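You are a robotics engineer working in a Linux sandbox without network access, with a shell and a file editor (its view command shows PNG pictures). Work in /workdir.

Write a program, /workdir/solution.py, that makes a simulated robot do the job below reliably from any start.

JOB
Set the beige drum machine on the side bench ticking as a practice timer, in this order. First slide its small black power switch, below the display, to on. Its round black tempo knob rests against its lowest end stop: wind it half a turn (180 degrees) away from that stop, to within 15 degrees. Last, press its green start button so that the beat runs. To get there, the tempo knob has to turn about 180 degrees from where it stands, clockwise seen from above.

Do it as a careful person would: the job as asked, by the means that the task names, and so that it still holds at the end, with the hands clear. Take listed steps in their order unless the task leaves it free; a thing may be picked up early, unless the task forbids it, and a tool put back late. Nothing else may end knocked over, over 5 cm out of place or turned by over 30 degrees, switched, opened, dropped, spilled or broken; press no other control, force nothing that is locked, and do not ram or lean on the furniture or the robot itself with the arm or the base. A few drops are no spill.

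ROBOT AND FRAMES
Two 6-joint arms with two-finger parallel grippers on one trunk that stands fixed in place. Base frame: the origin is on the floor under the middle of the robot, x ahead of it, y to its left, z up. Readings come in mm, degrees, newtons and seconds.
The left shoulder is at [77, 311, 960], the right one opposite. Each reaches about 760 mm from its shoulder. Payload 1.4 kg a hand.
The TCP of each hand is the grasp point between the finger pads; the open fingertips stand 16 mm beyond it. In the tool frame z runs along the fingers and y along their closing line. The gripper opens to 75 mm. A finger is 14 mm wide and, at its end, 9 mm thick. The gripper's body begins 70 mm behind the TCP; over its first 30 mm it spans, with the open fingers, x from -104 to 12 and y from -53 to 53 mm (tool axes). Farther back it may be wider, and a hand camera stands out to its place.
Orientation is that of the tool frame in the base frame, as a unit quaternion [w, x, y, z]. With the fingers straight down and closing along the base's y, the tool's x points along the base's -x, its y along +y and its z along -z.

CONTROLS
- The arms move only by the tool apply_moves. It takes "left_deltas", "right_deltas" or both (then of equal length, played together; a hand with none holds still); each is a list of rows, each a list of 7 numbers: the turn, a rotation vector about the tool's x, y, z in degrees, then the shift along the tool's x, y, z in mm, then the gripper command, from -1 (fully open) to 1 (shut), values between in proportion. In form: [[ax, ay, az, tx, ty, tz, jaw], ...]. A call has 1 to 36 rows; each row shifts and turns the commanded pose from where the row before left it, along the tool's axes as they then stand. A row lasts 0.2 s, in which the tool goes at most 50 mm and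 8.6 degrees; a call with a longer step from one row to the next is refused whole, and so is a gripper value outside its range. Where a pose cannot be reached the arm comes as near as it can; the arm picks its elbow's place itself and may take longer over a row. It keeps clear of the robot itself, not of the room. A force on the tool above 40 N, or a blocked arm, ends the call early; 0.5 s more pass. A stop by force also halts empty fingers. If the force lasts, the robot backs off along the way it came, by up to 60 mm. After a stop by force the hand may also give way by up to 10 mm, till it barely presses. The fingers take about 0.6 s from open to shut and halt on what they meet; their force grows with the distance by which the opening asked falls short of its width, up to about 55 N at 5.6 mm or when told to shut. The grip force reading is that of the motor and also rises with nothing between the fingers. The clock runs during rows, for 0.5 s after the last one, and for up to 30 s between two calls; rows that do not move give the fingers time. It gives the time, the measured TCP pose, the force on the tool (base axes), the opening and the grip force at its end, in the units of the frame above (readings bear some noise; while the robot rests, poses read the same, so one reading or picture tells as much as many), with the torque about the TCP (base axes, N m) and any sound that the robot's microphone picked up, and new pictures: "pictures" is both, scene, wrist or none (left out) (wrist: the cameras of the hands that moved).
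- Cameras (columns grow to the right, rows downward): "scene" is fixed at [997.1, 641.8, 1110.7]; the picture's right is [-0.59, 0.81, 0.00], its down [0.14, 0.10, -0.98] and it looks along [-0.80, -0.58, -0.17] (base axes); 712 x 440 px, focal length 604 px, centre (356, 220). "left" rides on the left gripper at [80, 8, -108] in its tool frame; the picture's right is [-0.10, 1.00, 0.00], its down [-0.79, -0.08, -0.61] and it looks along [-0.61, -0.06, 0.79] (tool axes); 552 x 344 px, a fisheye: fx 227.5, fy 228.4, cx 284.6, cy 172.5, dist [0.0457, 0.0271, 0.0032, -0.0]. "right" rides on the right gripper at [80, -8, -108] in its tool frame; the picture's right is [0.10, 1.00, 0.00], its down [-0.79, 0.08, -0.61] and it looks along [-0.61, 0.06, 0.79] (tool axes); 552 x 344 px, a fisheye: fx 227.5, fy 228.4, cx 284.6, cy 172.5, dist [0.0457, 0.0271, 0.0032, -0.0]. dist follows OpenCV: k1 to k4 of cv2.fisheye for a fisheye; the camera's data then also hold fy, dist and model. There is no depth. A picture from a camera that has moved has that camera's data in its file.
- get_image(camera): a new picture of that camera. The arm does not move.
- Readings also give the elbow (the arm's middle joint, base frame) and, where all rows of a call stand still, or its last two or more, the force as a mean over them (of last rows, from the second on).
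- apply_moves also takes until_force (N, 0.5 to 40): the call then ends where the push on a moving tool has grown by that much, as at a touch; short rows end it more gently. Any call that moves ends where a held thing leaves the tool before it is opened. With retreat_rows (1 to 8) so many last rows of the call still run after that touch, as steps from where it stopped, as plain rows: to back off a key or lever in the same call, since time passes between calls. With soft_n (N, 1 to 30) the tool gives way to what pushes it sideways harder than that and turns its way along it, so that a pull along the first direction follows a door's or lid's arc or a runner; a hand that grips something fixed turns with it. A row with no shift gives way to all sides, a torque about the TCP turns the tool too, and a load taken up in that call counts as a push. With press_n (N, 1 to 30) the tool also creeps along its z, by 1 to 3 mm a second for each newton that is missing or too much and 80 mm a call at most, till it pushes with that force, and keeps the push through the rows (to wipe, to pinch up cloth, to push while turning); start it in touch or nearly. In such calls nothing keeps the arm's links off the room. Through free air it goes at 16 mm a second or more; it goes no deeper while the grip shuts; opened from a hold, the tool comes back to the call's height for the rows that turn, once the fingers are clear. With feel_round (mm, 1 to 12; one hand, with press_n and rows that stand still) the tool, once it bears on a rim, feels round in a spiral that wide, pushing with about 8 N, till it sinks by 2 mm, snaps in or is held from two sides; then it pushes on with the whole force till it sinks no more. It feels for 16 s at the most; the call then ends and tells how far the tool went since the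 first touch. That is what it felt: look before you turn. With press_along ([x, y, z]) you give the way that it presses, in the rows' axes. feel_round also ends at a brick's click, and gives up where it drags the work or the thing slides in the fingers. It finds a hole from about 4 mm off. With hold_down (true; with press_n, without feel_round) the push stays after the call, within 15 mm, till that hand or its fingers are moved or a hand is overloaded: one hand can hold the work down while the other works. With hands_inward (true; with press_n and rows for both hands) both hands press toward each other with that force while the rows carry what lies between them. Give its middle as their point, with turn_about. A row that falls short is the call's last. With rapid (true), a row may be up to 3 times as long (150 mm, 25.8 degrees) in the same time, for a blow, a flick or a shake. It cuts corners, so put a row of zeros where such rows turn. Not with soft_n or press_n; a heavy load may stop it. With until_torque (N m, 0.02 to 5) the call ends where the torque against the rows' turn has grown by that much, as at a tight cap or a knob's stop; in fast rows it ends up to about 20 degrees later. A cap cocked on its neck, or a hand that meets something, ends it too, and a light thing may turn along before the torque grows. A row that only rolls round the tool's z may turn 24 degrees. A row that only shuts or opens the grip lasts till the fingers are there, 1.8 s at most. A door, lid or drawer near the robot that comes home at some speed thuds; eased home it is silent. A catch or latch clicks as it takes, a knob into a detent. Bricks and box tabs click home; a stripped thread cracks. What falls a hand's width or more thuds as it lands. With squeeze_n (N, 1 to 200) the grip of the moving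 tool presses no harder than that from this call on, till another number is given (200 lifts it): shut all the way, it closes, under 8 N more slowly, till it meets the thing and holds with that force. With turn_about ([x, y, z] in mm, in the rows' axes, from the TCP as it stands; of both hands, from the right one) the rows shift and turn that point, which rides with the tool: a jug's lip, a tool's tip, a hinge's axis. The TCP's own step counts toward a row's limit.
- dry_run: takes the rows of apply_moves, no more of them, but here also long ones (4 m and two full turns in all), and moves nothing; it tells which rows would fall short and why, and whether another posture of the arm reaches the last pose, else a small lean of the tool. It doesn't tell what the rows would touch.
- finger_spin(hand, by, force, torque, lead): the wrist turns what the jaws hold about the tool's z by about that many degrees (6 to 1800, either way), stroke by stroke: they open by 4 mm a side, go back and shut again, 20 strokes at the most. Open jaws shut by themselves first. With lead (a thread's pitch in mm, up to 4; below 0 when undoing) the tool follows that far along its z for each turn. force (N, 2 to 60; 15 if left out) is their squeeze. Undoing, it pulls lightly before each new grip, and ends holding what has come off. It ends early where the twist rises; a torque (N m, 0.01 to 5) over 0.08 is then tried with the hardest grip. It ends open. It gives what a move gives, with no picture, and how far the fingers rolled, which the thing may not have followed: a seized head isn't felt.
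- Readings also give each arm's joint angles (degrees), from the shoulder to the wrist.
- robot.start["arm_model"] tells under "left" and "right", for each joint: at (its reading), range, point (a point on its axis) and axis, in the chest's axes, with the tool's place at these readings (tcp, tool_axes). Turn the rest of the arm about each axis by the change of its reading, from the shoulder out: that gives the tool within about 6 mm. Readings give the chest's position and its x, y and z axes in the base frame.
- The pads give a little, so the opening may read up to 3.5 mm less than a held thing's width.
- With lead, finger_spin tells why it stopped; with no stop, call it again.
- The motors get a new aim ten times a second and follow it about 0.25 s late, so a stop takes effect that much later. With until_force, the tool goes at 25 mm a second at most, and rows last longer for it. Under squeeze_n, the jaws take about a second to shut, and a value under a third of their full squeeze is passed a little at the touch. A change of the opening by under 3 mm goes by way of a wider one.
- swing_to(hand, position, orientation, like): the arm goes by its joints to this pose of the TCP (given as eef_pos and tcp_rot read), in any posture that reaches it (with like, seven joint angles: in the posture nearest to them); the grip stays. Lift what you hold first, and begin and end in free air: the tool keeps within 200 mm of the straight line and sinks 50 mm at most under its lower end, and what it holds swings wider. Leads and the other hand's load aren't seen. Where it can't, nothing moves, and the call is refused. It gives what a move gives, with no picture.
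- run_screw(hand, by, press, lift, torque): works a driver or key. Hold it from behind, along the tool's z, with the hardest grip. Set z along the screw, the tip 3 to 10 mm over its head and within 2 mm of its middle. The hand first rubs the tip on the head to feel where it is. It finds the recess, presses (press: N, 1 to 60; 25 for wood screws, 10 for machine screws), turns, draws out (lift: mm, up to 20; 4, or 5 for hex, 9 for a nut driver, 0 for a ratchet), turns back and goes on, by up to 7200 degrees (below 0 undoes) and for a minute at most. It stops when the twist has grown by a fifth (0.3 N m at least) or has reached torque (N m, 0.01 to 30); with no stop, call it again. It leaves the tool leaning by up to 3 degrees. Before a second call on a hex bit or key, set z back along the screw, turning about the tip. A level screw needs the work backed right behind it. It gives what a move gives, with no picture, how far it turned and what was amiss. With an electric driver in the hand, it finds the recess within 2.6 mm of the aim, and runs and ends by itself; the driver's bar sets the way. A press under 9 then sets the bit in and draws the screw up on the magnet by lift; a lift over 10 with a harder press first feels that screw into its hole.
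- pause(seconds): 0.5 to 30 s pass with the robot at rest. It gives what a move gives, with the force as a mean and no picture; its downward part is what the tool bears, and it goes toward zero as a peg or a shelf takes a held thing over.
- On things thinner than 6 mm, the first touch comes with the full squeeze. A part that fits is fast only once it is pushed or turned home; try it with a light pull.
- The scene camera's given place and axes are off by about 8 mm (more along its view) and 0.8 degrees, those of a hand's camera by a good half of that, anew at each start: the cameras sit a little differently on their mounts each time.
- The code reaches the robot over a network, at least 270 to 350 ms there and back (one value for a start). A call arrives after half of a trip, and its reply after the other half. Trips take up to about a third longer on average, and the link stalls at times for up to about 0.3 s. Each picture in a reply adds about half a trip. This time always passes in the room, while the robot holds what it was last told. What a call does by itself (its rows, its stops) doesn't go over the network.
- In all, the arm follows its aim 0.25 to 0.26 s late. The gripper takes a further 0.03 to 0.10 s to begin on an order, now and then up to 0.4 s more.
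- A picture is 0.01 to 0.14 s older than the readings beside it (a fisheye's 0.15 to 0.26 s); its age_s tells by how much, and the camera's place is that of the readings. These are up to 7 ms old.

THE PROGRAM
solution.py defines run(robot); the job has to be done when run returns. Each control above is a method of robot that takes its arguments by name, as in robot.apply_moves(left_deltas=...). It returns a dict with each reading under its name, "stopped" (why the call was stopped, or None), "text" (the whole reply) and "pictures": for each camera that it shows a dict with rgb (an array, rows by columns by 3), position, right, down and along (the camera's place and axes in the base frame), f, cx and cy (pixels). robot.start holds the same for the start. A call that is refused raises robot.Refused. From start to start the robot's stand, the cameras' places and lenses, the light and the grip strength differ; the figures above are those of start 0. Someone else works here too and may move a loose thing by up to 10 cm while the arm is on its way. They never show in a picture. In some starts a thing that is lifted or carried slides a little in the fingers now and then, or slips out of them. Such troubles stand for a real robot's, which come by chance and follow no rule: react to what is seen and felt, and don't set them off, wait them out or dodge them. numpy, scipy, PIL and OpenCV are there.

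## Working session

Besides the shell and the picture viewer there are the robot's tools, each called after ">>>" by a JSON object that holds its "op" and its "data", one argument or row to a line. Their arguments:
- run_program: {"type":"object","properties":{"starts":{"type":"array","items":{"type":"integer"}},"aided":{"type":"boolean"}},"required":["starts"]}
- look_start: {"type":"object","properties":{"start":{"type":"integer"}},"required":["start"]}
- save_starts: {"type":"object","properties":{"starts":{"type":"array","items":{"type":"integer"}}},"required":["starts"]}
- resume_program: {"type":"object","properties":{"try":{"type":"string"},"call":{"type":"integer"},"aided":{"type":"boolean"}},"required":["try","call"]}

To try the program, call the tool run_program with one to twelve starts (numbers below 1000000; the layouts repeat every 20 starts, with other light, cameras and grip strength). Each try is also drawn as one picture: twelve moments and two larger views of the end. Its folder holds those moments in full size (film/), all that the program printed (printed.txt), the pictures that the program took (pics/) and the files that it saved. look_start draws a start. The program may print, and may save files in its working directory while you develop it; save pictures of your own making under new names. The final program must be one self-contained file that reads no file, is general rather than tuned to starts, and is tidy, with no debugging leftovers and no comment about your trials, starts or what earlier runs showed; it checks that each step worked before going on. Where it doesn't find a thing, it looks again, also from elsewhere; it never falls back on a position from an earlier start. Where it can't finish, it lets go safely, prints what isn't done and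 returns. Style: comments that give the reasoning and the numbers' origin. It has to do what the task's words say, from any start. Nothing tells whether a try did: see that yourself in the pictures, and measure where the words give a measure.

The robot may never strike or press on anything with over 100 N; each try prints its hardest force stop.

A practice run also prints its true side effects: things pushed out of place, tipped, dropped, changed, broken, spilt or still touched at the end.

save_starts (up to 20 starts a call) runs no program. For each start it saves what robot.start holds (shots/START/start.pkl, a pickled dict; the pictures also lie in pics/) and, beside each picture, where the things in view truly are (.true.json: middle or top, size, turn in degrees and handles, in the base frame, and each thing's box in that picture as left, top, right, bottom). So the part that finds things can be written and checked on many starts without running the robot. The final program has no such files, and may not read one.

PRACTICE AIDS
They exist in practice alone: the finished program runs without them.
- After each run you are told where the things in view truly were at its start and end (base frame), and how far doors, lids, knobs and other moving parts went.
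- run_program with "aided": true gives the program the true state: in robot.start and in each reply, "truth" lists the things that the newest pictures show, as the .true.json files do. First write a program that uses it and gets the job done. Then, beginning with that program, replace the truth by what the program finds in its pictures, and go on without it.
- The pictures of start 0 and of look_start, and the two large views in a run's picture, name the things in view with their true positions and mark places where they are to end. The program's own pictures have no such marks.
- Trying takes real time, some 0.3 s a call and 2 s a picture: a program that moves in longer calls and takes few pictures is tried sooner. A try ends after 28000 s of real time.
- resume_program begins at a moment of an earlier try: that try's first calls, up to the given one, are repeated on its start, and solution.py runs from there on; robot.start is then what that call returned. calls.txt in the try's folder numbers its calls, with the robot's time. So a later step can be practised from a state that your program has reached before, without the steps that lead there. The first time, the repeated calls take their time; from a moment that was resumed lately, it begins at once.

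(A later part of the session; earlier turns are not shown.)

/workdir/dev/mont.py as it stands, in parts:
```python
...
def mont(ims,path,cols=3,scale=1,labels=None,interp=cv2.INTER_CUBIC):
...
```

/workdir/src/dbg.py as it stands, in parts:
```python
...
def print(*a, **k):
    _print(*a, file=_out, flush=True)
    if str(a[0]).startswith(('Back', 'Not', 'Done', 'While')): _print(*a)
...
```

>>> {"op": "run_program", "data": {
  "starts": [1040,1161,1282,1403,1524,1645,1766,1887,2008,2129,2250,2371]
}}

```text
start 1040: the program ran to its end; ended at 182 s after 49 calls; force stops 0; side effects: none; picture: runs/023_start1040/film.png
truly, at the start (base frame, mm): drum machine power switch middle [514.0, 78.0, 788.0], slid to 0.0 (shut 0.0, open 11.0); tempo knob middle [546.0, -42.0, 792.0], turned to 0.0 degrees (shut 0.0, open 270.0); start button middle [544.0, -80.0, 786.0], slid to -0.0 (shut 0.0, open 2.0); kick pad middle [474.0, 69.0, 787.0], slid to -0.0 (shut 0.0, open 2.0); clap pad middle [474.0, -69.0, 787.0], slid to -0.0 (shut 0.0, open 2.0); hat pad middle [474.0, -23.0, 787.0], slid to -0.0 (shut 0.0, open 2.0); snare pad middle [474.0, 23.0, 787.0], slid to -0.0 (shut 0.0, open 2.0); drum machine middle [510.0, 0.0, 770.0], turned -90.0 degrees
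truly, at the end (base frame, mm): drum machine power switch middle [516.0, 65.0, 788.0], slid to 11.0 (shut 0.0, open 11.0); tempo knob middle [549.0, -44.0, 792.0], turned to 181.1 degrees (shut 0.0, open 270.0); start button middle [547.0, -82.0, 786.0], slid to -0.0 (shut 0.0, open 2.0); clap pad middle [477.0, -72.0, 787.0], slid to -0.0 (shut 0.0, open 2.0); kick pad middle [476.0, 66.0, 787.0], slid to -0.0 (shut 0.0, open 2.0); hat pad middle [477.0, -26.0, 787.0], slid to -0.0 (shut 0.0, open 2.0); snare pad middle [477.0, 20.0, 787.0], slid to -0.0 (shut 0.0, open 2.0); drum machine middle [513.0, -2.0, 770.0], turned -90.0 degrees
truly, parts that move: drum machine power switch slides from 0 (shut) to 11 (open) mm: 0 at the start, 0 to 11 on the way, 11 at the end; tempo knob turns from 0 (shut) to 270 (open) degrees: 0 at the start, 0 to 181.1 on the way, 181.1 at the end; start button slides from 0 (shut) to 2 (open) mm: -0 at the start, -0 to 1.5 on the way, -0 at the end; kick pad slides from 0 (shut) to 2 (open) mm: -0 at the start, -0 to -0 on the way, -0 at the end; clap pad slides from 0 (shut) to 2 (open) mm: -0 at the start, -0 to -0 on the way, -0 at the end; hat pad slides from 0 (shut) to 2 (open) mm: -0 at the start, -0 to -0 on the way, -0 at the end; snare pad slides from 0 (shut) to 2 (open) mm: -0 at the start, -0 to -0 on the way, -0 at the end; play button slides from 0 (shut) to 2 (open) mm: -0 at the start, -0 to -0 on the way, -0 at the end
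Done: switched on, knob wound half a turn, beat running.

start 1161: the program ran to its end; ended at 206 s after 54 calls; force stops 1, the hardest at 40 N; side effects: none; picture: runs/023_start1161/film.png
truly, at the start (base frame, mm): drum machine power switch middle [414.0, 78.0, 788.0], slid to 0.0 (shut 0.0, open 11.0); tempo knob middle [446.0, -42.0, 792.0], turned to 0.0 degrees (shut 0.0, open 270.0); start button middle [444.0, -80.0, 786.0], slid to -0.0 (shut 0.0, open 2.0); clap pad middle [374.0, -69.0, 787.0], slid to -0.0 (shut 0.0, open 2.0); hat pad middle [374.0, -23.0, 787.0], slid to -0.0 (shut 0.0, open 2.0); snare pad middle [374.0, 23.0, 787.0], slid to -0.0 (shut 0.0, open 2.0); drum machine middle [410.0, 0.0, 770.0], turned -90.0 degrees; kick pad middle [374.0, 69.0, 787.0], slid to -0.0 (shut 0.0, open 2.0); recorder power switch middle [609.0, -234.0, 786.0], slid to 0.0 (shut 0.0, open 11.0); blue jack plug middle [597.0, 430.0, 759.0], turned 126.0 degrees; blue jack plug middle [597.0, 370.0, 759.0], turned -129.0 degrees; field recorder middle [660.0, -230.0, 768.0], turned -79.0 degrees
truly, at the end (base frame, mm): drum machine power switch middle [414.0, 66.0, 788.0], slid to 11.0 (shut 0.0, open 11.0); tempo knob middle [446.0, -43.0, 792.0], turned to 181.2 degrees (shut 0.0, open 270.0); start button middle [444.0, -81.0, 786.0], slid to -0.0 (shut 0.0, open 2.0); clap pad middle [374.0, -70.0, 787.0], slid to -0.0 (shut 0.0, open 2.0); kick pad middle [374.0, 68.0, 787.0], slid to -0.0 (shut 0.0, open 2.0); hat pad middle [374.0, -24.0, 787.0], slid to -0.0 (shut 0.0, open 2.0); snare pad middle [374.0, 22.0, 787.0], slid to -0.0 (shut 0.0, open 2.0); recorder power switch middle [609.0, -234.0, 786.0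], slid to 0.0 (shut 0.0, open 11.0); yellow jack plug middle [597.0, 280.0, 759.0], turned 126.0 degrees; blue jack plug middle [597.0, 370.0, 759.0], turned -129.0 degrees; yellow jack plug middle [597.0, 220.0, 759.0], turned -129.0 degrees; orange usb stick middle [562.0, 140.0, 757.0], turned -90.0 degrees; drum machine middle [410.0, -1.0, 770.0], turned -90.0 degrees; headphone plug middle [610.0, -367.0, 759.0], turned 90.0 degrees; play button middle [640.0, -259.0, 784.0], slid to -0.0 (shut 0.0, open 2.0); record button middle [631.0, -210.0, 784.0], slid to -0.0 (shut 0.0, open 2.0)
truly, parts that move: drum machine power switch slides from 0 (shut) to 11 (open) mm: 0 at the start, 0 to 11 on the way, 11 at the end; tempo knob turns from 0 (shut) to 270 (open) degrees: 0 at the start, 0 to 181.2 on the way, 181.2 at the end; start button slides from 0 (shut) to 2 (open) mm: -0 at the start, -0 to 0.7 on the way, -0 at the end; clap pad slides from 0 (shut) to 2 (open) mm: -0 at the start, -0 to -0 on the way, -0 at the end; hat pad slides from 0 (shut) to 2 (open) mm: -0 at the start, -0 to -0 on the way, -0 at the end; snare pad slides from 0 (shut) to 2 (open) mm: -0 at the start, -0 to -0 on the way, -0 at the end; kick pad slides from 0 (shut) to 2 (open) mm: -0 at the start, -0 to -0 on the way, -0 at the end; recorder power switch slides from 0 (shut) to 11 (open) mm: 0 at the start, 0 to 0 on the way, 0 at the end
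Backing off: the right arm did not finish a move: stopped in row 5 (right hand): the force on the tool passed its limit at 40 N (the readings are from after the stop); the commanded pose is now the measured one
Done: switched on, knob wound half a turn, beat running.

start 1282: the program ran to its end; ended at 186 s after 51 calls; force stops 0; side effects: none; picture: runs/023_start1282/film.png
truly, at the start (base frame, mm): drum machine power switch middle [464.0, 78.0, 788.0], slid to 0.0 (shut 0.0, open 11.0); tempo knob middle [496.0, -42.0, 792.0], turned to 0.0 degrees (shut 0.0, open 270.0); start button middle [494.0, -80.0, 786.0], slid to -0.0 (shut 0.0, open 2.0); clap pad middle [424.0, -69.0, 787.0], slid to -0.0 (shut 0.0, open 2.0); hat pad middle [424.0, -23.0, 787.0], slid to -0.0 (shut 0.0, open 2.0); kick pad middle [424.0, 69.0, 787.0], slid to -0.0 (shut 0.0, open 2.0); snare pad middle [424.0, 23.0, 787.0], slid to -0.0 (shut 0.0, open 2.0); drum machine middle [460.0, 0.0, 770.0], turned -90.0 degrees
truly, at the end (base frame, mm): drum machine power switch middle [464.0, 65.0, 788.0], slid to 11.0 (shut 0.0, open 11.0); tempo knob middle [496.0, -44.0, 792.0], turned to 180.7 degrees (shut 0.0, open 270.0); start button middle [494.0, -82.0, 786.0], slid to -0.0 (shut 0.0, open 2.0); kick pad middle [424.0, 67.0, 787.0], slid to -0.0 (shut 0.0, open 2.0); clap pad middle [424.0, -71.0, 787.0], slid to -0.0 (shut 0.0, open 2.0); hat pad middle [424.0, -25.0, 787.0], slid to -0.0 (shut 0.0, open 2.0); snare pad middle [424.0, 21.0, 787.0], slid to -0.0 (shut 0.0, open 2.0); drum machine middle [460.0, -2.0, 770.0], turned -90.0 degrees; recorder power switch middle [659.0, -234.0, 786.0], slid to 0.0 (shut 0.0, open 11.0);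 yellow jack plug middle [647.0, 280.0, 759.0], turned 126.0 degrees; blue jack plug middle [647.0, 370.0, 759.0], turned -129.0 degrees; orange usb stick middle [612.0, 140.0, 757.0], turned -90.0 degrees; yellow jack plug middle [647.0, 220.0, 759.0], turned -129.0 degrees; headphone plug middle [660.0, -367.0, 759.0], turned 90.0 degrees; blue jack plug middle [647.0, 430.0, 759.0], turned 126.0 degrees; record button middle [681.0, -210.0, 784.0], slid to -0.0 (shut 0.0, open 2.0)
truly, parts that move: drum machine power switch slides from 0 (shut) to 11 (open) mm: 0 at the start, 0 to 11 on the way, 11 at the end; tempo knob turns from 0 (shut) to 270 (open) degrees: 0 at the start, 0 to 180.7 on the way, 180.7 at the end; start button slides from 0 (shut) to 2 (open) mm: -0 at the start, -0 to 1.5 on the way, -0 at the end; clap pad slides from 0 (shut) to 2 (open) mm: -0 at the start, -0 to -0 on the way, -0 at the end; hat pad slides from 0 (shut) to 2 (open) mm: -0 at the start, -0 to -0 on the way, -0 at the end; kick pad slides from 0 (shut) to 2 (open) mm: -0 at the start, -0 to -0 on the way, -0 at the end; snare pad slides from 0 (shut) to 2 (open) mm: -0 at the start, -0 to -0 on the way, -0 at the end; record button slides from 0 (shut) to 2 (open) mm: -0 at the start, -0 to -0 on the way, -0 at the end
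Done: switched on, knob wound half a turn, beat running.

start 1403: the program ran to its end; ended at 190 s after 50 calls; force stops 0; side effects: none; picture: runs/023_start1403/film.png
truly, at the start (base frame, mm): drum machine power switch middle [514.0, 78.0, 788.0], slid to 0.0 (shut 0.0, open 11.0); tempo knob middle [546.0, -42.0, 792.0], turned to 0.0 degrees (shut 0.0, open 270.0); start button middle [544.0, -80.0, 786.0], slid to -0.0 (shut 0.0, open 2.0); clap pad middle [474.0, -69.0, 787.0], slid to -0.0 (shut 0.0, open 2.0); hat pad middle [474.0, -23.0, 787.0], slid to -0.0 (shut 0.0, open 2.0); snare pad middle [474.0, 23.0, 787.0], slid to -0.0 (shut 0.0, open 2.0); kick pad middle [474.0, 69.0, 787.0], slid to -0.0 (shut 0.0, open 2.0); drum machine middle [510.0, 0.0, 770.0], turned -90.0 degrees
truly, at the end (base frame, mm): drum machine power switch middle [516.0, 64.0, 788.0], slid to 11.0 (shut 0.0, open 11.0); tempo knob middle [548.0, -45.0, 792.0], turned to 183.1 degrees (shut 0.0, open 270.0); start button middle [547.0, -83.0, 786.0], slid to -0.0 (shut 0.0, open 2.0); clap pad middle [477.0, -72.0, 787.0], slid to -0.0 (shut 0.0, open 2.0); kick pad middle [476.0, 66.0, 787.0], slid to -0.0 (shut 0.0, open 2.0); hat pad middle [476.0, -26.0, 787.0], slid to -0.0 (shut 0.0, open 2.0); snare pad middle [476.0, 20.0, 787.0], slid to -0.0 (shut 0.0, open 2.0); drum machine middle [512.0, -3.0, 770.0], turned -90.0 degrees
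truly, parts that move: drum machine power switch slides from 0 (shut) to 11 (open) mm: 0 at the start, 0 to 11 on the way, 11 at the end; tempo knob turns from 0 (shut) to 270 (open) degrees: 0 at the start, 0 to 183.1 on the way, 183.1 at the end; start button slides from 0 (shut) to 2 (open) mm: -0 at the start, -0 to 1.5 on the way, -0 at the end; clap pad slides from 0 (shut) to 2 (open) mm: -0 at the start, -0 to -0 on the way, -0 at the end; hat pad slides from 0 (shut) to 2 (open) mm: -0 at the start, -0 to -0 on the way, -0 at the end; snare pad slides from 0 (shut) to 2 (open) mm: -0 at the start, -0 to -0 on the way, -0 at the end; kick pad slides from 0 (shut) to 2 (open) mm: -0 at the start, -0 to -0 on the way, -0 at the end; record button slides from 0 (shut) to 2 (open) mm: -0 at the start, -0 to -0 on the way, -0 at the end
Done: switched on, knob wound half a turn, beat running.

start 1524: the program ran to its end; ended at 213 s after 56 calls; force stops 0; side effects: none; picture: runs/023_start1524/film.png
truly, at the start (base frame, mm): drum machine power switch middle [414.0, 78.0, 788.0], slid to 0.0 (shut 0.0, open 11.0); tempo knob middle [446.0, -42.0, 792.0], turned to 0.0 degrees (shut 0.0, open 270.0); start button middle [444.0, -80.0, 786.0], slid to -0.0 (shut 0.0, open 2.0); clap pad middle [374.0, -69.0, 787.0], slid to -0.0 (shut 0.0, open 2.0); kick pad middle [374.0, 69.0, 787.0], slid to -0.0 (shut 0.0, open 2.0); hat pad middle [374.0, -23.0, 787.0], slid to -0.0 (shut 0.0, open 2.0); snare pad middle [374.0, 23.0, 787.0], slid to -0.0 (shut 0.0, open 2.0); drum machine middle [410.0, 0.0, 770.0], turned -90.0 degrees; orange usb stick middle [562.0, 140.0, 757.0], turned -90.0 degrees; yellow jack plug middle [597.0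, 220.0, 759.0], turned -129.0 degrees; recorder power switch middle [609.0, -234.0, 786.0], slid to 0.0 (shut 0.0, open 11.0)
truly, at the end (base frame, mm): drum machine power switch middle [413.0, 66.0, 788.0], slid to 11.0 (shut 0.0, open 11.0); tempo knob middle [445.0, -43.0, 792.0], turned to 180.0 degrees (shut 0.0, open 270.0); start button middle [443.0, -81.0, 786.0], slid to -0.0 (shut 0.0, open 2.0); clap pad middle [373.0, -70.0, 787.0], slid to -0.0 (shut 0.0, open 2.0); kick pad middle [373.0, 68.0, 787.0], slid to -0.0 (shut 0.0, open 2.0); hat pad middle [373.0, -24.0, 787.0], slid to -0.0 (shut 0.0, open 2.0); snare pad middle [373.0, 22.0, 787.0], slid to -0.0 (shut 0.0, open 2.0); recorder power switch middle [609.0, -234.0, 786.0], slid to 0.0 (shut 0.0, open 11.0); yellow jack plug middle [597.0, 280.0, 759.0], turned 126.0 degrees; blue jack plug middle [597.0, 370.0, 759.0], turned -129.0 degrees; yellow jack plug middle [597.0, 220.0, 759.0], turned -129.0 degrees; orange usb stick middle [562.0, 140.0, 757.0], turned -90.0 degrees; drum machine middle [409.0, -1.0, 770.0], turned -90.0 degrees; headphone plug middle [610.0, -367.0, 759.0], turned 90.0 degrees; play button middle [640.0, -259.0, 784.0], slid to -0.0 (shut 0.0, open 2.0); record button middle [631.0, -210.0, 784.0], slid to -0.0 (shut 0.0, open 2.0)
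truly, parts that move: drum machine power switch slides from 0 (shut) to 11 (open) mm: 0 at the start, 0 to 11 on the way, 11 at the end; tempo knob turns from 0 (shut) to 270 (open) degrees: 0 at the start, 0 to 180 on the way, 180 at the end; start button slides from 0 (shut) to 2 (open) mm: -0 at the start, -0 to 1.5 on the way, -0 at the end; clap pad slides from 0 (shut) to 2 (open) mm: -0 at the start, -0 to -0 on the way, -0 at the end; kick pad slides from 0 (shut) to 2 (open) mm: -0 at the start, -0 to -0 on the way, -0 at the end; hat pad slides from 0 (shut) to 2 (open) mm: -0 at the start, -0 to -0 on the way, -0 at the end; snare pad slides from 0 (shut) to 2 (open) mm: -0 at the start, -0 to -0 on the way, -0 at the end; recorder power switch slides from 0 (shut) to 11 (open) mm: 0 at the start, 0 to 0 on the way, 0 at the end
Done: switched on, knob wound half a turn, beat running.

start 1645: the program ran to its end; ended at 190 s after 50 calls; force stops 0; side effects: none; picture: runs/023_start1645/film.png
truly, at the start (base frame, mm): drum machine power switch middle [464.0, 78.0, 788.0], slid to 0.0 (shut 0.0, open 11.0); tempo knob middle [496.0, -42.0, 792.0], turned to 0.0 degrees (shut 0.0, open 270.0); start button middle [494.0, -80.0, 786.0], slid to -0.0 (shut 0.0, open 2.0); kick pad middle [424.0, 69.0, 787.0], slid to -0.0 (shut 0.0, open 2.0); clap pad middle [424.0, -69.0, 787.0], slid to -0.0 (shut 0.0, open 2.0); snare pad middle [424.0, 23.0, 787.0], slid to -0.0 (shut 0.0, open 2.0); hat pad middle [424.0, -23.0, 787.0], slid to -0.0 (shut 0.0, open 2.0); drum machine middle [460.0, 0.0, 770.0], turned -90.0 degrees; orange usb stick middle [612.0, 140.0, 757.0], turned -90.0 degrees; yellow jack plug middle [647.0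, 220.0, 759.0], turned -129.0 degrees
truly, at the end (base frame, mm): drum machine power switch middle [466.0, 64.0, 788.0], slid to 11.0 (shut 0.0, open 11.0); tempo knob middle [498.0, -45.0, 792.0], turned to 180.2 degrees (shut 0.0, open 270.0); start button middle [496.0, -83.0, 786.0], slid to -0.0 (shut 0.0, open 2.0); clap pad middle [426.0, -72.0, 787.0], slid to -0.0 (shut 0.0, open 2.0); kick pad middle [426.0, 66.0, 787.0], slid to -0.0 (shut 0.0, open 2.0); hat pad middle [426.0, -26.0, 787.0], slid to -0.0 (shut 0.0, open 2.0); snare pad middle [426.0, 20.0, 787.0], slid to -0.0 (shut 0.0, open 2.0); drum machine middle [462.0, -3.0, 770.0], turned -90.0 degrees; recorder power switch middle [659.0, -234.0, 786.0], slid to 0.0 (shut 0.0, open 11.0); yellow jack plug middle [647.0, 280.0, 759.0], turned 126.0 degrees; blue jack plug middle [647.0, 370.0, 759.0], turned -129.0 degrees; orange usb stick middle [612.0, 140.0, 757.0], turned -90.0 degrees; yellow jack plug middle [647.0, 220.0, 759.0], turned -129.0 degrees; headphone plug middle [660.0, -367.0, 759.0], turned 90.0 degrees; blue jack plug middle [647.0, 430.0, 759.0], turned 126.0 degrees; record button middle [681.0, -210.0, 784.0], slid to -0.0 (shut 0.0, open 2.0)
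truly, parts that move: drum machine power switch slides from 0 (shut) to 11 (open) mm: 0 at the start, 0 to 11 on the way, 11 at the end; tempo knob turns from 0 (shut) to 270 (open) degrees: 0 at the start, 0 to 180.2 on the way, 180.2 at the end; start button slides from 0 (shut) to 2 (open) mm: -0 at the start, -0 to 1.5 on the way, -0 at the end; kick pad slides from 0 (shut) to 2 (open) mm: -0 at the start, -0 to -0 on the way, -0 at the end; clap pad slides from 0 (shut) to 2 (open) mm: -0 at the start, -0 to -0 on the way, -0 at the end; snare pad slides from 0 (shut) to 2 (open) mm: -0 at the start, -0 to -0 on the way, -0 at the end; hat pad slides from 0 (shut) to 2 (open) mm: -0 at the start, -0 to -0 on the way, -0 at the end; recorder power switch slides from 0 (shut) to 11 (open) mm: 0 at the start, 0 to 0 on the way, 0 at the end
Done: switched on, knob wound half a turn, beat running.

start 1766: the program ran to its end; ended at 207 s after 57 calls; force stops 0; side effects: none; picture: runs/023_start1766/film.png
truly, at the start (base frame, mm): drum machine power switch middle [514.0, 78.0, 788.0], slid to 0.0 (shut 0.0, open 11.0); tempo knob middle [546.0, -42.0, 792.0], turned to 0.0 degrees (shut 0.0, open 270.0); start button middle [544.0, -80.0, 786.0], slid to -0.0 (shut 0.0, open 2.0); kick pad middle [474.0, 69.0, 787.0], slid to -0.0 (shut 0.0, open 2.0); clap pad middle [474.0, -69.0, 787.0], slid to -0.0 (shut 0.0, open 2.0); snare pad middle [474.0, 23.0, 787.0], slid to -0.0 (shut 0.0, open 2.0); hat pad middle [474.0, -23.0, 787.0], slid to -0.0 (shut 0.0, open 2.0); drum machine middle [510.0, 0.0, 770.0], turned -90.0 degrees
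truly, at the end (base frame, mm): drum machine power switch middle [516.0, 65.0, 788.0], slid to 11.0 (shut 0.0, open 11.0); tempo knob middle [548.0, -44.0, 792.0], turned to 178.9 degrees (shut 0.0, open 270.0); start button middle [547.0, -82.0, 786.0], slid to -0.0 (shut 0.0, open 2.0); clap pad middle [476.0, -71.0, 787.0], slid to -0.0 (shut 0.0, open 2.0); kick pad middle [476.0, 67.0, 787.0], slid to -0.0 (shut 0.0, open 2.0); hat pad middle [476.0, -25.0, 787.0], slid to -0.0 (shut 0.0, open 2.0); snare pad middle [476.0, 21.0, 787.0], slid to -0.0 (shut 0.0, open 2.0); drum machine middle [512.0, -2.0, 770.0], turned -90.0 degrees
truly, parts that move: drum machine power switch slides from 0 (shut) to 11 (open) mm: 0 at the start, 0 to 11 on the way, 11 at the end; tempo knob turns from 0 (shut) to 270 (open) degrees: 0 at the start, 0 to 178.9 on the way, 178.9 at the end; start button slides from 0 (shut) to 2 (open) mm: -0 at the start, -0 to 1.5 on the way, -0 at the end; kick pad slides from 0 (shut) to 2 (open) mm: -0 at the start, -0 to -0 on the way, -0 at the end; clap pad slides from 0 (shut) to 2 (open) mm: -0 at the start, -0 to -0 on the way, -0 at the end; snare pad slides from 0 (shut) to 2 (open) mm: -0 at the start, -0 to -0 on the way, -0 at the end; hat pad slides from 0 (shut) to 2 (open) mm: -0 at the start, -0 to -0 on the way, -0 at the end; record button slides from 0 (shut) to 2 (open) mm: -0 at the start, -0 to -0 on the way, -0 at the end
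Done: switched on, knob wound half a turn, beat running.

start 1887: the program ran to its end; ended at 213 s after 56 calls; force stops 0; side effects: none; picture: runs/023_start1887/film.png
truly, at the start (base frame, mm): drum machine power switch middle [414.0, 78.0, 788.0], slid to 0.0 (shut 0.0, open 11.0); tempo knob middle [446.0, -42.0, 792.0], turned to 0.0 degrees (shut 0.0, open 270.0); start button middle [444.0, -80.0, 786.0], slid to -0.0 (shut 0.0, open 2.0); clap pad middle [374.0, -69.0, 787.0], slid to -0.0 (shut 0.0, open 2.0); hat pad middle [374.0, -23.0, 787.0], slid to -0.0 (shut 0.0, open 2.0); snare pad middle [374.0, 23.0, 787.0], slid to -0.0 (shut 0.0, open 2.0); kick pad middle [374.0, 69.0, 787.0], slid to -0.0 (shut 0.0, open 2.0); drum machine middle [410.0, 0.0, 770.0], turned -90.0 degrees; blue jack plug middle [597.0, 430.0, 759.0], turned 126.0 degrees; blue jack plug middle [597.0, 370.0, 759.0], turned -129.0 degrees
truly, at the end (base frame, mm): drum machine power switch middle [414.0, 66.0, 788.0], slid to 11.0 (shut 0.0, open 11.0); tempo knob middle [446.0, -43.0, 792.0], turned to 177.7 degrees (shut 0.0, open 270.0); start button middle [444.0, -81.0, 786.0], slid to -0.0 (shut 0.0, open 2.0); clap pad middle [374.0, -70.0, 787.0], slid to -0.0 (shut 0.0, open 2.0); kick pad middle [374.0, 68.0, 787.0], slid to -0.0 (shut 0.0, open 2.0); hat pad middle [374.0, -24.0, 787.0], slid to -0.0 (shut 0.0, open 2.0); snare pad middle [374.0, 22.0, 787.0], slid to -0.0 (shut 0.0, open 2.0); recorder power switch middle [609.0, -234.0, 786.0], slid to 0.0 (shut 0.0, open 11.0); yellow jack plug middle [597.0, 280.0, 759.0], turned 126.0 degrees; blue jack plug middle [597.0, 370.0, 759.0], turned -129.0 degrees; yellow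 jack plug middle [597.0, 220.0, 759.0], turned -129.0 degrees; orange usb stick middle [562.0, 140.0, 757.0], turned -90.0 degrees; drum machine middle [410.0, -1.0, 770.0], turned -90.0 degrees; headphone plug middle [610.0, -367.0, 759.0], turned 90.0 degrees; record button middle [631.0, -210.0, 784.0], slid to -0.0 (shut 0.0, open 2.0); play button middle [640.0, -259.0, 784.0], slid to -0.0 (shut 0.0, open 2.0)
truly, parts that move: drum machine power switch slides from 0 (shut) to 11 (open) mm: 0 at the start, 0 to 11 on the way, 11 at the end; tempo knob turns from 0 (shut) to 270 (open) degrees: 0 at the start, 0 to 177.7 on the way, 177.7 at the end; start button slides from 0 (shut) to 2 (open) mm: -0 at the start, -0 to 1.5 on the way, -0 at the end; clap pad slides from 0 (shut) to 2 (open) mm: -0 at the start, -0 to -0 on the way, -0 at the end; hat pad slides from 0 (shut) to 2 (open) mm: -0 at the start, -0 to -0 on the way, -0 at the end; snare pad slides from 0 (shut) to 2 (open) mm: -0 at the start, -0 to -0 on the way, -0 at the end; kick pad slides from 0 (shut) to 2 (open) mm: -0 at the start, -0 to -0 on the way, -0 at the end; recorder power switch slides from 0 (shut) to 11 (open) mm: 0 at the start, 0 to 0 on the way, 0 at the end
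Done: switched on, knob wound half a turn, beat running.

start 2008: the program ran to its end; ended at 204 s after 54 calls; force stops 0; side effects: none; picture: runs/023_start2008/film.png
truly, at the start (base frame, mm): drum machine power switch middle [464.0, 78.0, 788.0], slid to 0.0 (shut 0.0, open 11.0); tempo knob middle [496.0, -42.0, 792.0], turned to 0.0 degrees (shut 0.0, open 270.0); start button middle [494.0, -80.0, 786.0], slid to -0.0 (shut 0.0, open 2.0); clap pad middle [424.0, -69.0, 787.0], slid to -0.0 (shut 0.0, open 2.0); hat pad middle [424.0, -23.0, 787.0], slid to -0.0 (shut 0.0, open 2.0); snare pad middle [424.0, 23.0, 787.0], slid to -0.0 (shut 0.0, open 2.0); kick pad middle [424.0, 69.0, 787.0], slid to -0.0 (shut 0.0, open 2.0); drum machine middle [460.0, 0.0, 770.0], turned -90.0 degrees
truly, at the end (base frame, mm): drum machine power switch middle [463.0, 65.0, 788.0], slid to 11.0 (shut 0.0, open 11.0); tempo knob middle [495.0, -44.0, 792.0], turned to 179.6 degrees (shut 0.0, open 270.0); start button middle [493.0, -82.0, 786.0], slid to -0.0 (shut 0.0, open 2.0); kick pad middle [423.0, 68.0, 787.0], slid to -0.0 (shut 0.0, open 2.0); clap pad middle [423.0, -70.0, 787.0], slid to -0.0 (shut 0.0, open 2.0); snare pad middle [423.0, 22.0, 787.0], slid to -0.0 (shut 0.0, open 2.0); hat pad middle [423.0, -24.0, 787.0], slid to -0.0 (shut 0.0, open 2.0); drum machine middle [459.0, -2.0, 770.0], turned -90.0 degrees; recorder power switch middle [659.0, -234.0, 786.0], slid to 0.0 (shut 0.0, open 11.0); yellow jack plug middle [647.0, 280.0, 759.0], turned 126.0 degrees; orange usb stick middle [612.0, 140.0, 757.0], turned -90.0 degrees; blue jack plug middle [647.0, 370.0, 759.0], turned -129.0 degrees; yellow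 jack plug middle [647.0, 220.0, 759.0], turned -129.0 degrees; headphone plug middle [660.0, -367.0, 759.0], turned 90.0 degrees; blue jack plug middle [647.0, 430.0, 759.0], turned 126.0 degrees; record button middle [681.0, -210.0, 784.0], slid to -0.0 (shut 0.0, open 2.0)
truly, parts that move: drum machine power switch slides from 0 (shut) to 11 (open) mm: 0 at the start, 0 to 11 on the way, 11 at the end; tempo knob turns from 0 (shut) to 270 (open) degrees: 0 at the start, 0 to 179.6 on the way, 179.6 at the end; start button slides from 0 (shut) to 2 (open) mm: -0 at the start, -0 to 1.5 on the way, -0 at the end; clap pad slides from 0 (shut) to 2 (open) mm: -0 at the start, -0 to -0 on the way, -0 at the end; hat pad slides from 0 (shut) to 2 (open) mm: -0 at the start, -0 to -0 on the way, -0 at the end; snare pad slides from 0 (shut) to 2 (open) mm: -0 at the start, -0 to -0 on the way, -0 at the end; kick pad slides from 0 (shut) to 2 (open) mm: -0 at the start, -0 to -0 on the way, -0 at the end; recorder power switch slides from 0 (shut) to 11 (open) mm: 0 at the start, 0 to 0 on the way, 0 at the end
Done: switched on, knob wound half a turn, beat running.

start 2129: the program ran to its end; ended at 195 s after 50 calls; force stops 0; side effects: none; picture: runs/023_start2129/film.png
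truly, at the start (base frame, mm): drum machine power switch middle [514.0, 78.0, 788.0], slid to 0.0 (shut 0.0, open 11.0); tempo knob middle [546.0, -42.0, 792.0], turned to 0.0 degrees (shut 0.0, open 270.0); start button middle [544.0, -80.0, 786.0], slid to -0.0 (shut 0.0, open 2.0); clap pad middle [474.0, -69.0, 787.0], slid to -0.0 (shut 0.0, open 2.0); hat pad middle [474.0, -23.0, 787.0], slid to -0.0 (shut 0.0, open 2.0); snare pad middle [474.0, 23.0, 787.0], slid to -0.0 (shut 0.0, open 2.0); kick pad middle [474.0, 69.0, 787.0], slid to -0.0 (shut 0.0, open 2.0); drum machine middle [510.0, 0.0, 770.0], turned -90.0 degrees
truly, at the end (base frame, mm): drum machine power switch middle [515.0, 65.0, 788.0], slid to 11.0 (shut 0.0, open 11.0); tempo knob middle [548.0, -44.0, 792.0], turned to 181.8 degrees (shut 0.0, open 270.0); start button middle [546.0, -82.0, 786.0], slid to -0.0 (shut 0.0, open 2.0); clap pad middle [476.0, -72.0, 787.0], slid to -0.0 (shut 0.0, open 2.0); kick pad middle [475.0, 66.0, 787.0], slid to -0.0 (shut 0.0, open 2.0); hat pad middle [476.0, -26.0, 787.0], slid to -0.0 (shut 0.0, open 2.0); snare pad middle [475.0, 20.0, 787.0], slid to -0.0 (shut 0.0, open 2.0); drum machine middle [512.0, -2.0, 770.0], turned -90.0 degrees
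truly, parts that move: drum machine power switch slides from 0 (shut) to 11 (open) mm: 0 at the start, 0 to 11 on the way, 11 at the end; tempo knob turns from 0 (shut) to 270 (open) degrees: 0 at the start, 0 to 181.8 on the way, 181.8 at the end; start button slides from 0 (shut) to 2 (open) mm: -0 at the start, -0 to 1.5 on the way, -0 at the end; clap pad slides from 0 (shut) to 2 (open) mm: -0 at the start, -0 to -0 on the way, -0 at the end; hat pad slides from 0 (shut) to 2 (open) mm: -0 at the start, -0 to -0 on the way, -0 at the end; snare pad slides from 0 (shut) to 2 (open) mm: -0 at the start, -0 to -0 on the way, -0 at the end; kick pad slides from 0 (shut) to 2 (open) mm: -0 at the start, -0 to -0 on the way, -0 at the end; recorder power switch slides from 0 (shut) to 11 (open) mm: 0 at the start, 0 to 0 on the way, 0 at the end
Done: switched on, knob wound half a turn, beat running.

start 2250: the program ran to its end; ended at 183 s after 48 calls; force stops 0; side effects: none; picture: runs/023_start2250/film.png
truly, at the start (base frame, mm): drum machine power switch middle [414.0, 78.0, 788.0], slid to 0.0 (shut 0.0, open 11.0); tempo knob middle [446.0, -42.0, 792.0], turned to 0.0 degrees (shut 0.0, open 270.0); start button middle [444.0, -80.0, 786.0], slid to -0.0 (shut 0.0, open 2.0); clap pad middle [374.0, -69.0, 787.0], slid to -0.0 (shut 0.0, open 2.0); hat pad middle [374.0, -23.0, 787.0], slid to -0.0 (shut 0.0, open 2.0); snare pad middle [374.0, 23.0, 787.0], slid to -0.0 (shut 0.0, open 2.0); drum machine middle [410.0, 0.0, 770.0], turned -90.0 degrees; kick pad middle [374.0, 69.0, 787.0], slid to -0.0 (shut 0.0, open 2.0); blue jack plug middle [597.0, 430.0, 759.0], turned 126.0 degrees; blue jack plug middle [597.0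, 370.0, 759.0], turned -129.0 degrees
truly, at the end (base frame, mm): drum machine power switch middle [414.0, 65.0, 788.0], slid to 11.0 (shut 0.0, open 11.0); tempo knob middle [447.0, -43.0, 792.0], turned to 180.7 degrees (shut 0.0, open 270.0); start button middle [445.0, -81.0, 786.0], slid to -0.0 (shut 0.0, open 2.0); clap pad middle [375.0, -71.0, 787.0], slid to -0.0 (shut 0.0, open 2.0); kick pad middle [374.0, 67.0, 787.0], slid to -0.0 (shut 0.0, open 2.0); hat pad middle [375.0, -25.0, 787.0], slid to -0.0 (shut 0.0, open 2.0); snare pad middle [375.0, 21.0, 787.0], slid to -0.0 (shut 0.0, open 2.0); recorder power switch middle [609.0, -234.0, 786.0], slid to 0.0 (shut 0.0, open 11.0); yellow jack plug middle [597.0, 280.0, 759.0], turned 126.0 degrees; blue jack plug middle [597.0, 370.0, 759.0], turned -129.0 degrees; yellow jack plug middle [597.0, 220.0, 759.0], turned -129.0 degrees; orange usb stick middle [562.0, 140.0, 757.0], turned -90.0 degrees; drum machine middle [411.0, -2.0, 770.0], turned -90.0 degrees; headphone plug middle [610.0, -367.0, 759.0], turned 90.0 degrees; play button middle [640.0, -259.0, 784.0], slid to -0.0 (shut 0.0, open 2.0); record button middle [631.0, -210.0, 784.0], slid to -0.0 (shut 0.0, open 2.0)
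truly, parts that move: drum machine power switch slides from 0 (shut) to 11 (open) mm: 0 at the start, 0 to 11 on the way, 11 at the end; tempo knob turns from 0 (shut) to 270 (open) degrees: 0 at the start, 0 to 180.7 on the way, 180.7 at the end; start button slides from 0 (shut) to 2 (open) mm: -0 at the start, -0 to 1.5 on the way, -0 at the end; clap pad slides from 0 (shut) to 2 (open) mm: -0 at the start, -0 to -0 on the way, -0 at the end; hat pad slides from 0 (shut) to 2 (open) mm: -0 at the start, -0 to -0 on the way, -0 at the end; snare pad slides from 0 (shut) to 2 (open) mm: -0 at the start, -0 to -0 on the way, -0 at the end; kick pad slides from 0 (shut) to 2 (open) mm: -0 at the start, -0 to -0 on the way, -0 at the end; record button slides from 0 (shut) to 2 (open) mm: -0 at the start, -0 to -0 on the way, -0 at the end
Done: switched on, knob wound half a turn, beat running.

start 2371: the program ran to its end; ended at 189 s after 49 calls; force stops 0; side effects: none; picture: runs/023_start2371/film.png
truly, at the start (base frame, mm): drum machine power switch middle [464.0, 78.0, 788.0], slid to 0.0 (shut 0.0, open 11.0); tempo knob middle [496.0, -42.0, 792.0], turned to 0.0 degrees (shut 0.0, open 270.0); start button middle [494.0, -80.0, 786.0], slid to -0.0 (shut 0.0, open 2.0); clap pad middle [424.0, -69.0, 787.0], slid to -0.0 (shut 0.0, open 2.0); hat pad middle [424.0, -23.0, 787.0], slid to -0.0 (shut 0.0, open 2.0); snare pad middle [424.0, 23.0, 787.0], slid to -0.0 (shut 0.0, open 2.0); drum machine middle [460.0, 0.0, 770.0], turned -90.0 degrees; kick pad middle [424.0, 69.0, 787.0], slid to -0.0 (shut 0.0, open 2.0)
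truly, at the end (base frame, mm): drum machine power switch middle [465.0, 66.0, 788.0], slid to 11.0 (shut 0.0, open 11.0); tempo knob middle [497.0, -43.0, 792.0], turned to 179.8 degrees (shut 0.0, open 270.0); start button middle [496.0, -81.0, 786.0], slid to -0.0 (shut 0.0, open 2.0); clap pad middle [425.0, -70.0, 787.0], slid to -0.0 (shut 0.0, open 2.0); kick pad middle [425.0, 68.0, 787.0], slid to -0.0 (shut 0.0, open 2.0); hat pad middle [425.0, -24.0, 787.0], slid to -0.0 (shut 0.0, open 2.0); snare pad middle [425.0, 22.0, 787.0], slid to -0.0 (shut 0.0, open 2.0); drum machine middle [461.0, -1.0, 770.0], turned -90.0 degrees; recorder power switch middle [659.0, -234.0, 786.0], slid to 0.0 (shut 0.0, open 11.0); yellow jack plug middle [647.0, 280.0, 759.0], turned 126.0 degrees; orange usb stick middle [612.0, 140.0, 757.0], turned -90.0 degrees; blue jack plug middle [647.0, 370.0, 759.0], turned -129.0 degrees; yellow jack plug middle [647.0, 220.0, 759.0], turned -129.0 degrees; headphone plug middle [660.0, -367.0, 759.0], turned 90.0 degrees; recorder phantom power button middle [685.0, -235.0, 784.0], slid to -0.0 (shut 0.0, open 2.0); record button middle [681.0, -210.0, 784.0], slid to -0.0 (shut 0.0, open 2.0)
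truly, parts that move: drum machine power switch slides from 0 (shut) to 11 (open) mm: 0 at the start, 0 to 11 on the way, 11 at the end; tempo knob turns from 0 (shut) to 270 (open) degrees: 0 at the start, 0 to 179.8 on the way, 179.8 at the end; start button slides from 0 (shut) to 2 (open) mm: -0 at the start, -0 to 1.5 on the way, -0 at the end; clap pad slides from 0 (shut) to 2 (open) mm: -0 at the start, -0 to -0 on the way, -0 at the end; hat pad slides from 0 (shut) to 2 (open) mm: -0 at the start, -0 to -0 on the way, -0 at the end; snare pad slides from 0 (shut) to 2 (open) mm: -0 at the start, -0 to -0 on the way, -0 at the end; kick pad slides from 0 (shut) to 2 (open) mm: -0 at the start, -0 to -0 on the way, -0 at the end; recorder phantom power button slides from 0 (shut) to 2 (open) mm: -0 at the start, -0 to -0 on the way, -0 at the end
Done: switched on, knob wound half a turn, beat running.
```

```bash
cd /workdir && ls runs/023_start1161 runs/023_start1161/film; ls runs/023_start1161/pics | grep png | tr '\n' ' '; echo; cut -c1-260 runs/023_start1161/calls.txt | tail -22
```

```text
runs/023_start1161:
calls.txt
film
film.png
pics
printed.txt
solution.py

runs/023_start1161/film:
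00_0s.png
01_13s.png
02_35s.png
03_49s.png
04_62s.png
05_80s.png
06_102s.png
07_117s.png
08_132s.png
09_151s.png
10_190s.png
11_206s.png
000_left.png 000_right.png 000_scene.png 001_right.png 004_left.png 006_left.png 009_left.png 010_left.png 012_left.png 016_left.png 018_left.png 022_right.png 024_right.png 027_right.png 028_right.png 030_right.png 031_right.png 033_right.png 034_right.png 036_right.png 040_right.png 042_right.png 043_right.png 045_right.png 049_right.png 051_right.png 052_right.png 054_right.png 058_right.png 059_right.png 062_right.png 063_right.png 065_right.png 070_right.png 071_right.png 072_right.png 075_right.png 
33 124.0 s apply_moves
34 128.3 s apply_moves
35 131.9 s apply_moves
36 134.8 s apply_moves
37 140.1 s apply_moves
38 141.7 s apply_moves
39 147.0 s apply_moves
40 150.6 s apply_moves
41 154.0 s apply_moves
42 157.5 s apply_moves
43 161.5 s apply_moves
44 165.0 s apply_moves
45 167.1 s apply_moves
46 170.0 s apply_moves
47 173.6 s apply_moves
48 173.9 s get_image
49 181.8 s apply_moves
50 189.1 s apply_moves
51 195.7 s apply_moves
52 199.0 s apply_moves
53 201.9 s apply_moves
54 205.7 s apply_moves
```

View /workdir/runs/023_start1161/film.png

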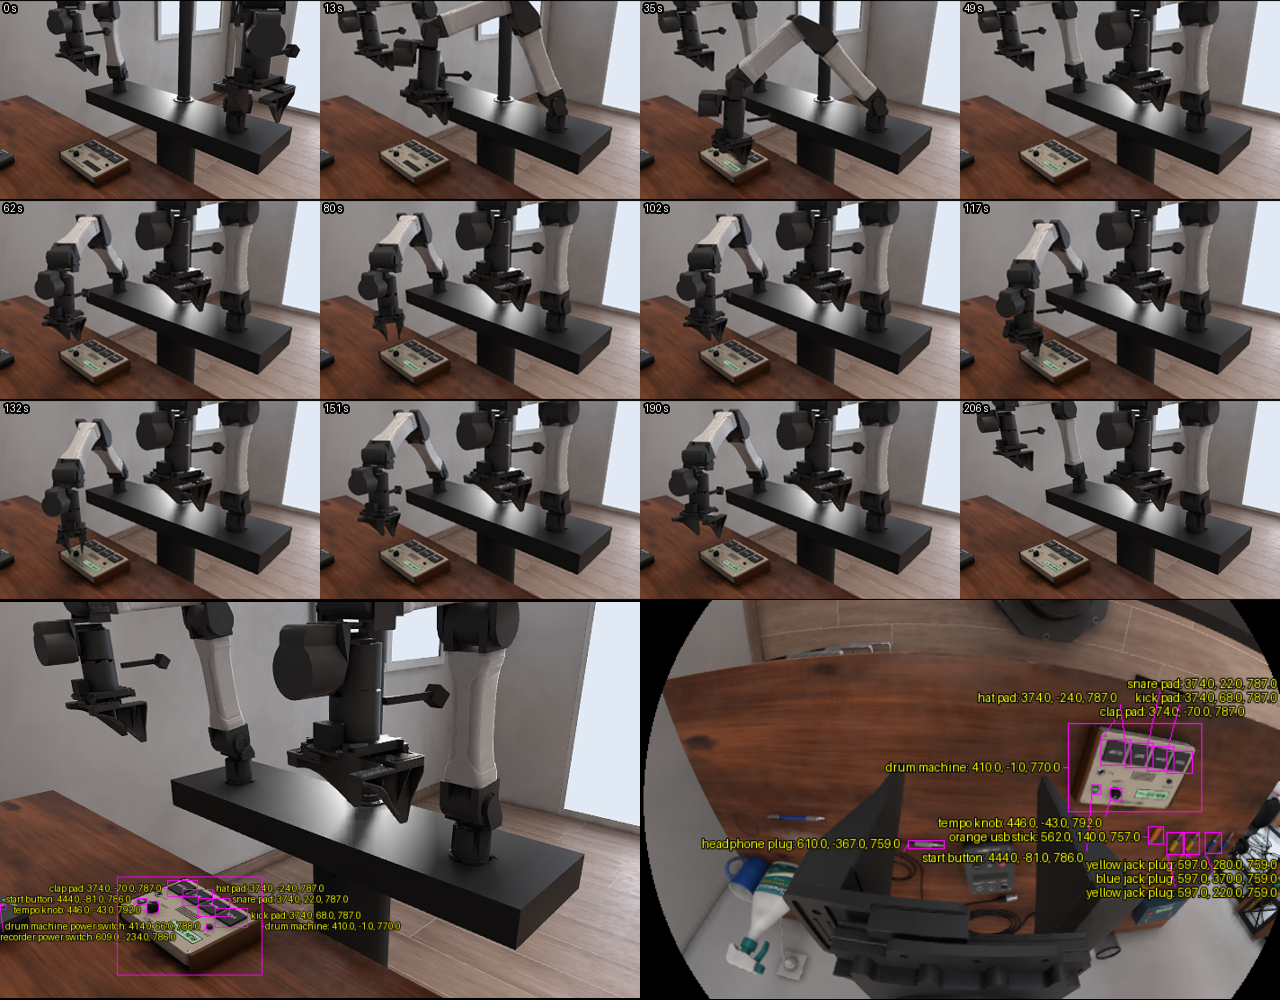

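```bash
cd /workdir && cat dev/mont.py; python - <<'E'
import sys,cv2,json,glob
sys.path.insert(0,'dev'); from mont import mont
from PIL import Image; import numpy as np
d='runs/023_start1161/pics/'
n=['062','063','065','070','072','075']
mont([np.array(Image.open(d+k+'_right.png').convert('RGB')) for k in n],'pics/m2.png',3,1,n)
print(open(d+'065_right.json').read())
E
cat runs/023_start1161/printed.txt
```

```text
import numpy as np, cv2
def mont(ims,path,cols=3,scale=1,labels=None,interp=cv2.INTER_CUBIC):
    ims=[cv2.resize(i,None,fx=scale,fy=scale,interpolation=interp) if scale!=1 else i.copy() for i in ims]
    ims=[np.dstack([i]*3) if i.ndim==2 else i for i in ims]
    h=max(i.shape[0] for i in ims); w=max(i.shape[1] for i in ims); rows=-(-len(ims)//cols)
    W=np.zeros((h*rows,w*cols,3),np.uint8)
    for k,i in enumerate(ims):
        i=np.ascontiguousarray(i)
        cv2.putText(i,str(labels[k] if labels else k),(5,18),0,.55,(255,255,0),1)
        W[k//cols*h:k//cols*h+i.shape[0],k%cols*w:k%cols*w+i.shape[1]]=i
    cv2.imwrite(path,W[...,::-1])
{"position": [365.6, -136.5, 901.2], "right": [-0.6235, 0.7818, -0.0111], "down": [0.4987, 0.4085, 0.7645], "along": [0.6022, 0.4711, -0.6445], "f": 227.5, "cx": 284.6, "cy": 172.5, "fy": 228.4, "dist": [0.0457, 0.0271, 0.0032, -0.0], "model": "fisheye", "age_s": 0.202}
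Backing off: the right arm did not finish a move: stopped in row 5 (right hand): the force on the tool passed its limit at 40 N (the readings are from after the stop); the commanded pose is now the measured one
Done: switched on, knob wound half a turn, beat running.
```

View /workdir/pics/m2.png

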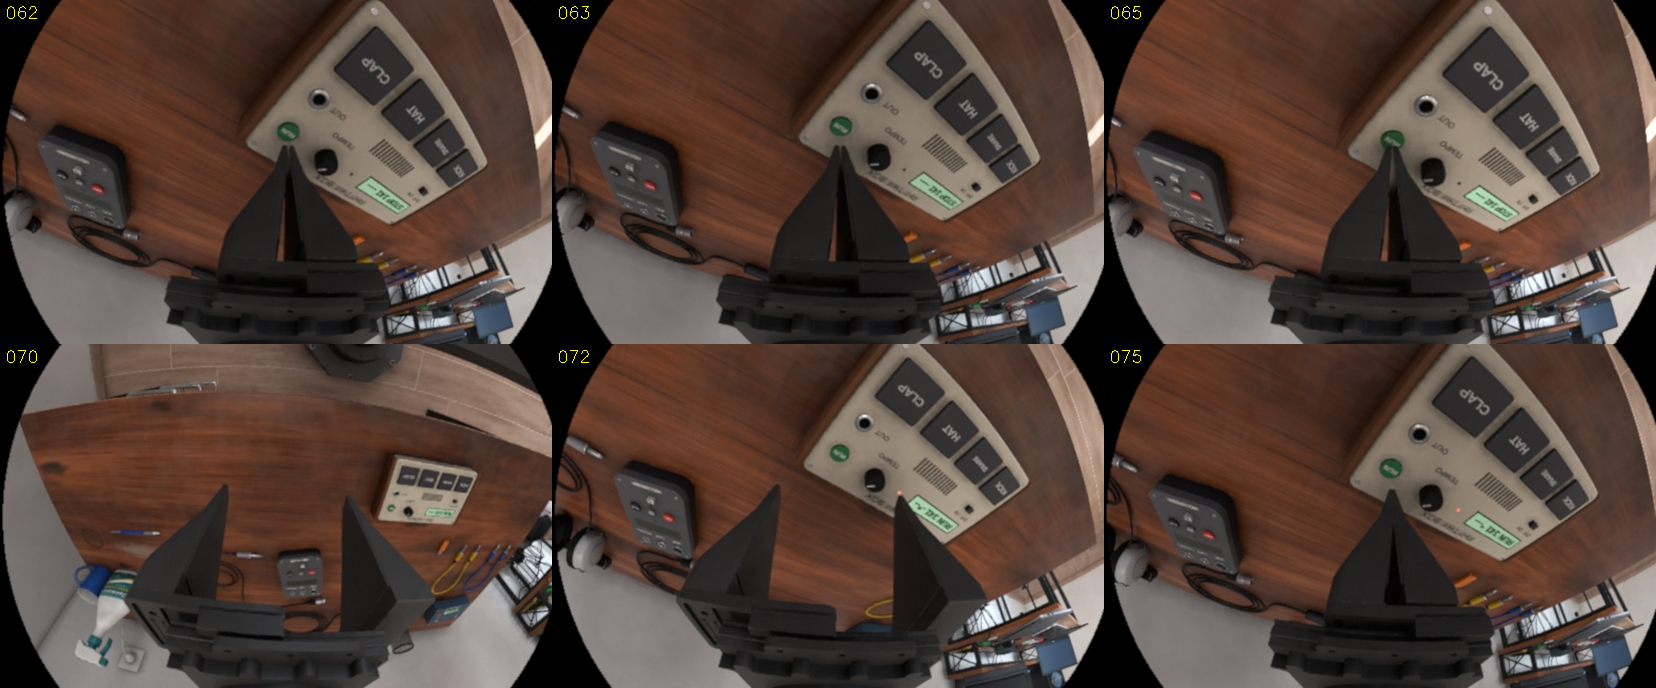

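```bash
cd /workdir && cp solution.py dev/final_v1.py && cat src/p1.py src/p2.py src/dbg.py > solution.py && cat dev/tr.sh
```

```text
sed -E 's/ lag \[[^]]*\]//; s/ roll [-0-9.]+//; s/M=\[([0-9-]+), ([0-9-]+), [0-9]+\]/M\1,\2/; s/ +/ /g; s/ bt=-?0.0//' "$@"
```

>>> {"op": "run_program", "data": {
  "starts": [1161],
  "aided": true
}}

```text
start 1161: the program ran to its end; ended at 190 s after 50 calls; force stops 0; side effects: none; picture: runs/024_start1161/film.png
truly, at the start (base frame, mm): drum machine power switch middle [414.0, 78.0, 788.0], slid to 0.0 (shut 0.0, open 11.0); tempo knob middle [446.0, -42.0, 792.0], turned to 0.0 degrees (shut 0.0, open 270.0); start button middle [444.0, -80.0, 786.0], slid to -0.0 (shut 0.0, open 2.0); clap pad middle [374.0, -69.0, 787.0], slid to -0.0 (shut 0.0, open 2.0); hat pad middle [374.0, -23.0, 787.0], slid to -0.0 (shut 0.0, open 2.0); snare pad middle [374.0, 23.0, 787.0], slid to -0.0 (shut 0.0, open 2.0); drum machine middle [410.0, 0.0, 770.0], turned -90.0 degrees; kick pad middle [374.0, 69.0, 787.0], slid to -0.0 (shut 0.0, open 2.0); recorder power switch middle [609.0, -234.0, 786.0], slid to 0.0 (shut 0.0, open 11.0); blue jack plug middle [597.0, 430.0, 759.0], turned 126.0 degrees; blue jack plug middle [597.0, 370.0, 759.0], turned -129.0 degrees; field recorder middle [660.0, -230.0, 768.0], turned -79.0 degrees
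truly, at the end (base frame, mm): drum machine power switch middle [414.0, 66.0, 788.0], slid to 11.0 (shut 0.0, open 11.0); tempo knob middle [447.0, -43.0, 792.0], turned to 180.8 degrees (shut 0.0, open 270.0); start button middle [445.0, -81.0, 786.0], slid to -0.0 (shut 0.0, open 2.0); clap pad middle [375.0, -70.0, 787.0], slid to -0.0 (shut 0.0, open 2.0); kick pad middle [374.0, 68.0, 787.0], slid to -0.0 (shut 0.0, open 2.0); hat pad middle [375.0, -24.0, 787.0], slid to -0.0 (shut 0.0, open 2.0); snare pad middle [374.0, 22.0, 787.0], slid to -0.0 (shut 0.0, open 2.0); recorder power switch middle [609.0, -234.0, 786.0], slid to 0.0 (shut 0.0, open 11.0); yellow jack plug middle [597.0, 280.0, 759.0], turned 126.0 degrees; blue jack plug middle [597.0, 370.0, 759.0], turned -129.0 degrees; yellow jack plug middle [597.0, 220.0, 759.0], turned -129.0 degrees; orange usb stick middle [562.0, 140.0, 757.0], turned -90.0 degrees; drum machine middle [411.0, -1.0, 770.0], turned -90.0 degrees; headphone plug middle [610.0, -367.0, 759.0], turned 90.0 degrees; record button middle [631.0, -210.0, 784.0], slid to -0.0 (shut 0.0, open 2.0); play button middle [640.0, -259.0, 784.0], slid to -0.0 (shut 0.0, open 2.0)
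truly, parts that move: drum machine power switch slides from 0 (shut) to 11 (open) mm: 0 at the start, 0 to 11 on the way, 11 at the end; tempo knob turns from 0 (shut) to 270 (open) degrees: 0 at the start, 0 to 180.8 on the way, 180.8 at the end; start button slides from 0 (shut) to 2 (open) mm: -0 at the start, -0 to 1.5 on the way, -0 at the end; clap pad slides from 0 (shut) to 2 (open) mm: -0 at the start, -0 to -0 on the way, -0 at the end; hat pad slides from 0 (shut) to 2 (open) mm: -0 at the start, -0 to -0 on the way, -0 at the end; snare pad slides from 0 (shut) to 2 (open) mm: -0 at the start, -0 to -0 on the way, -0 at the end; kick pad slides from 0 (shut) to 2 (open) mm: -0 at the start, -0 to -0 on the way, -0 at the end; recorder power switch slides from 0 (shut) to 11 (open) mm: 0 at the start, 0 to 0 on the way, 0 at the end
Done: switched on, knob wound half a turn, beat running.
```

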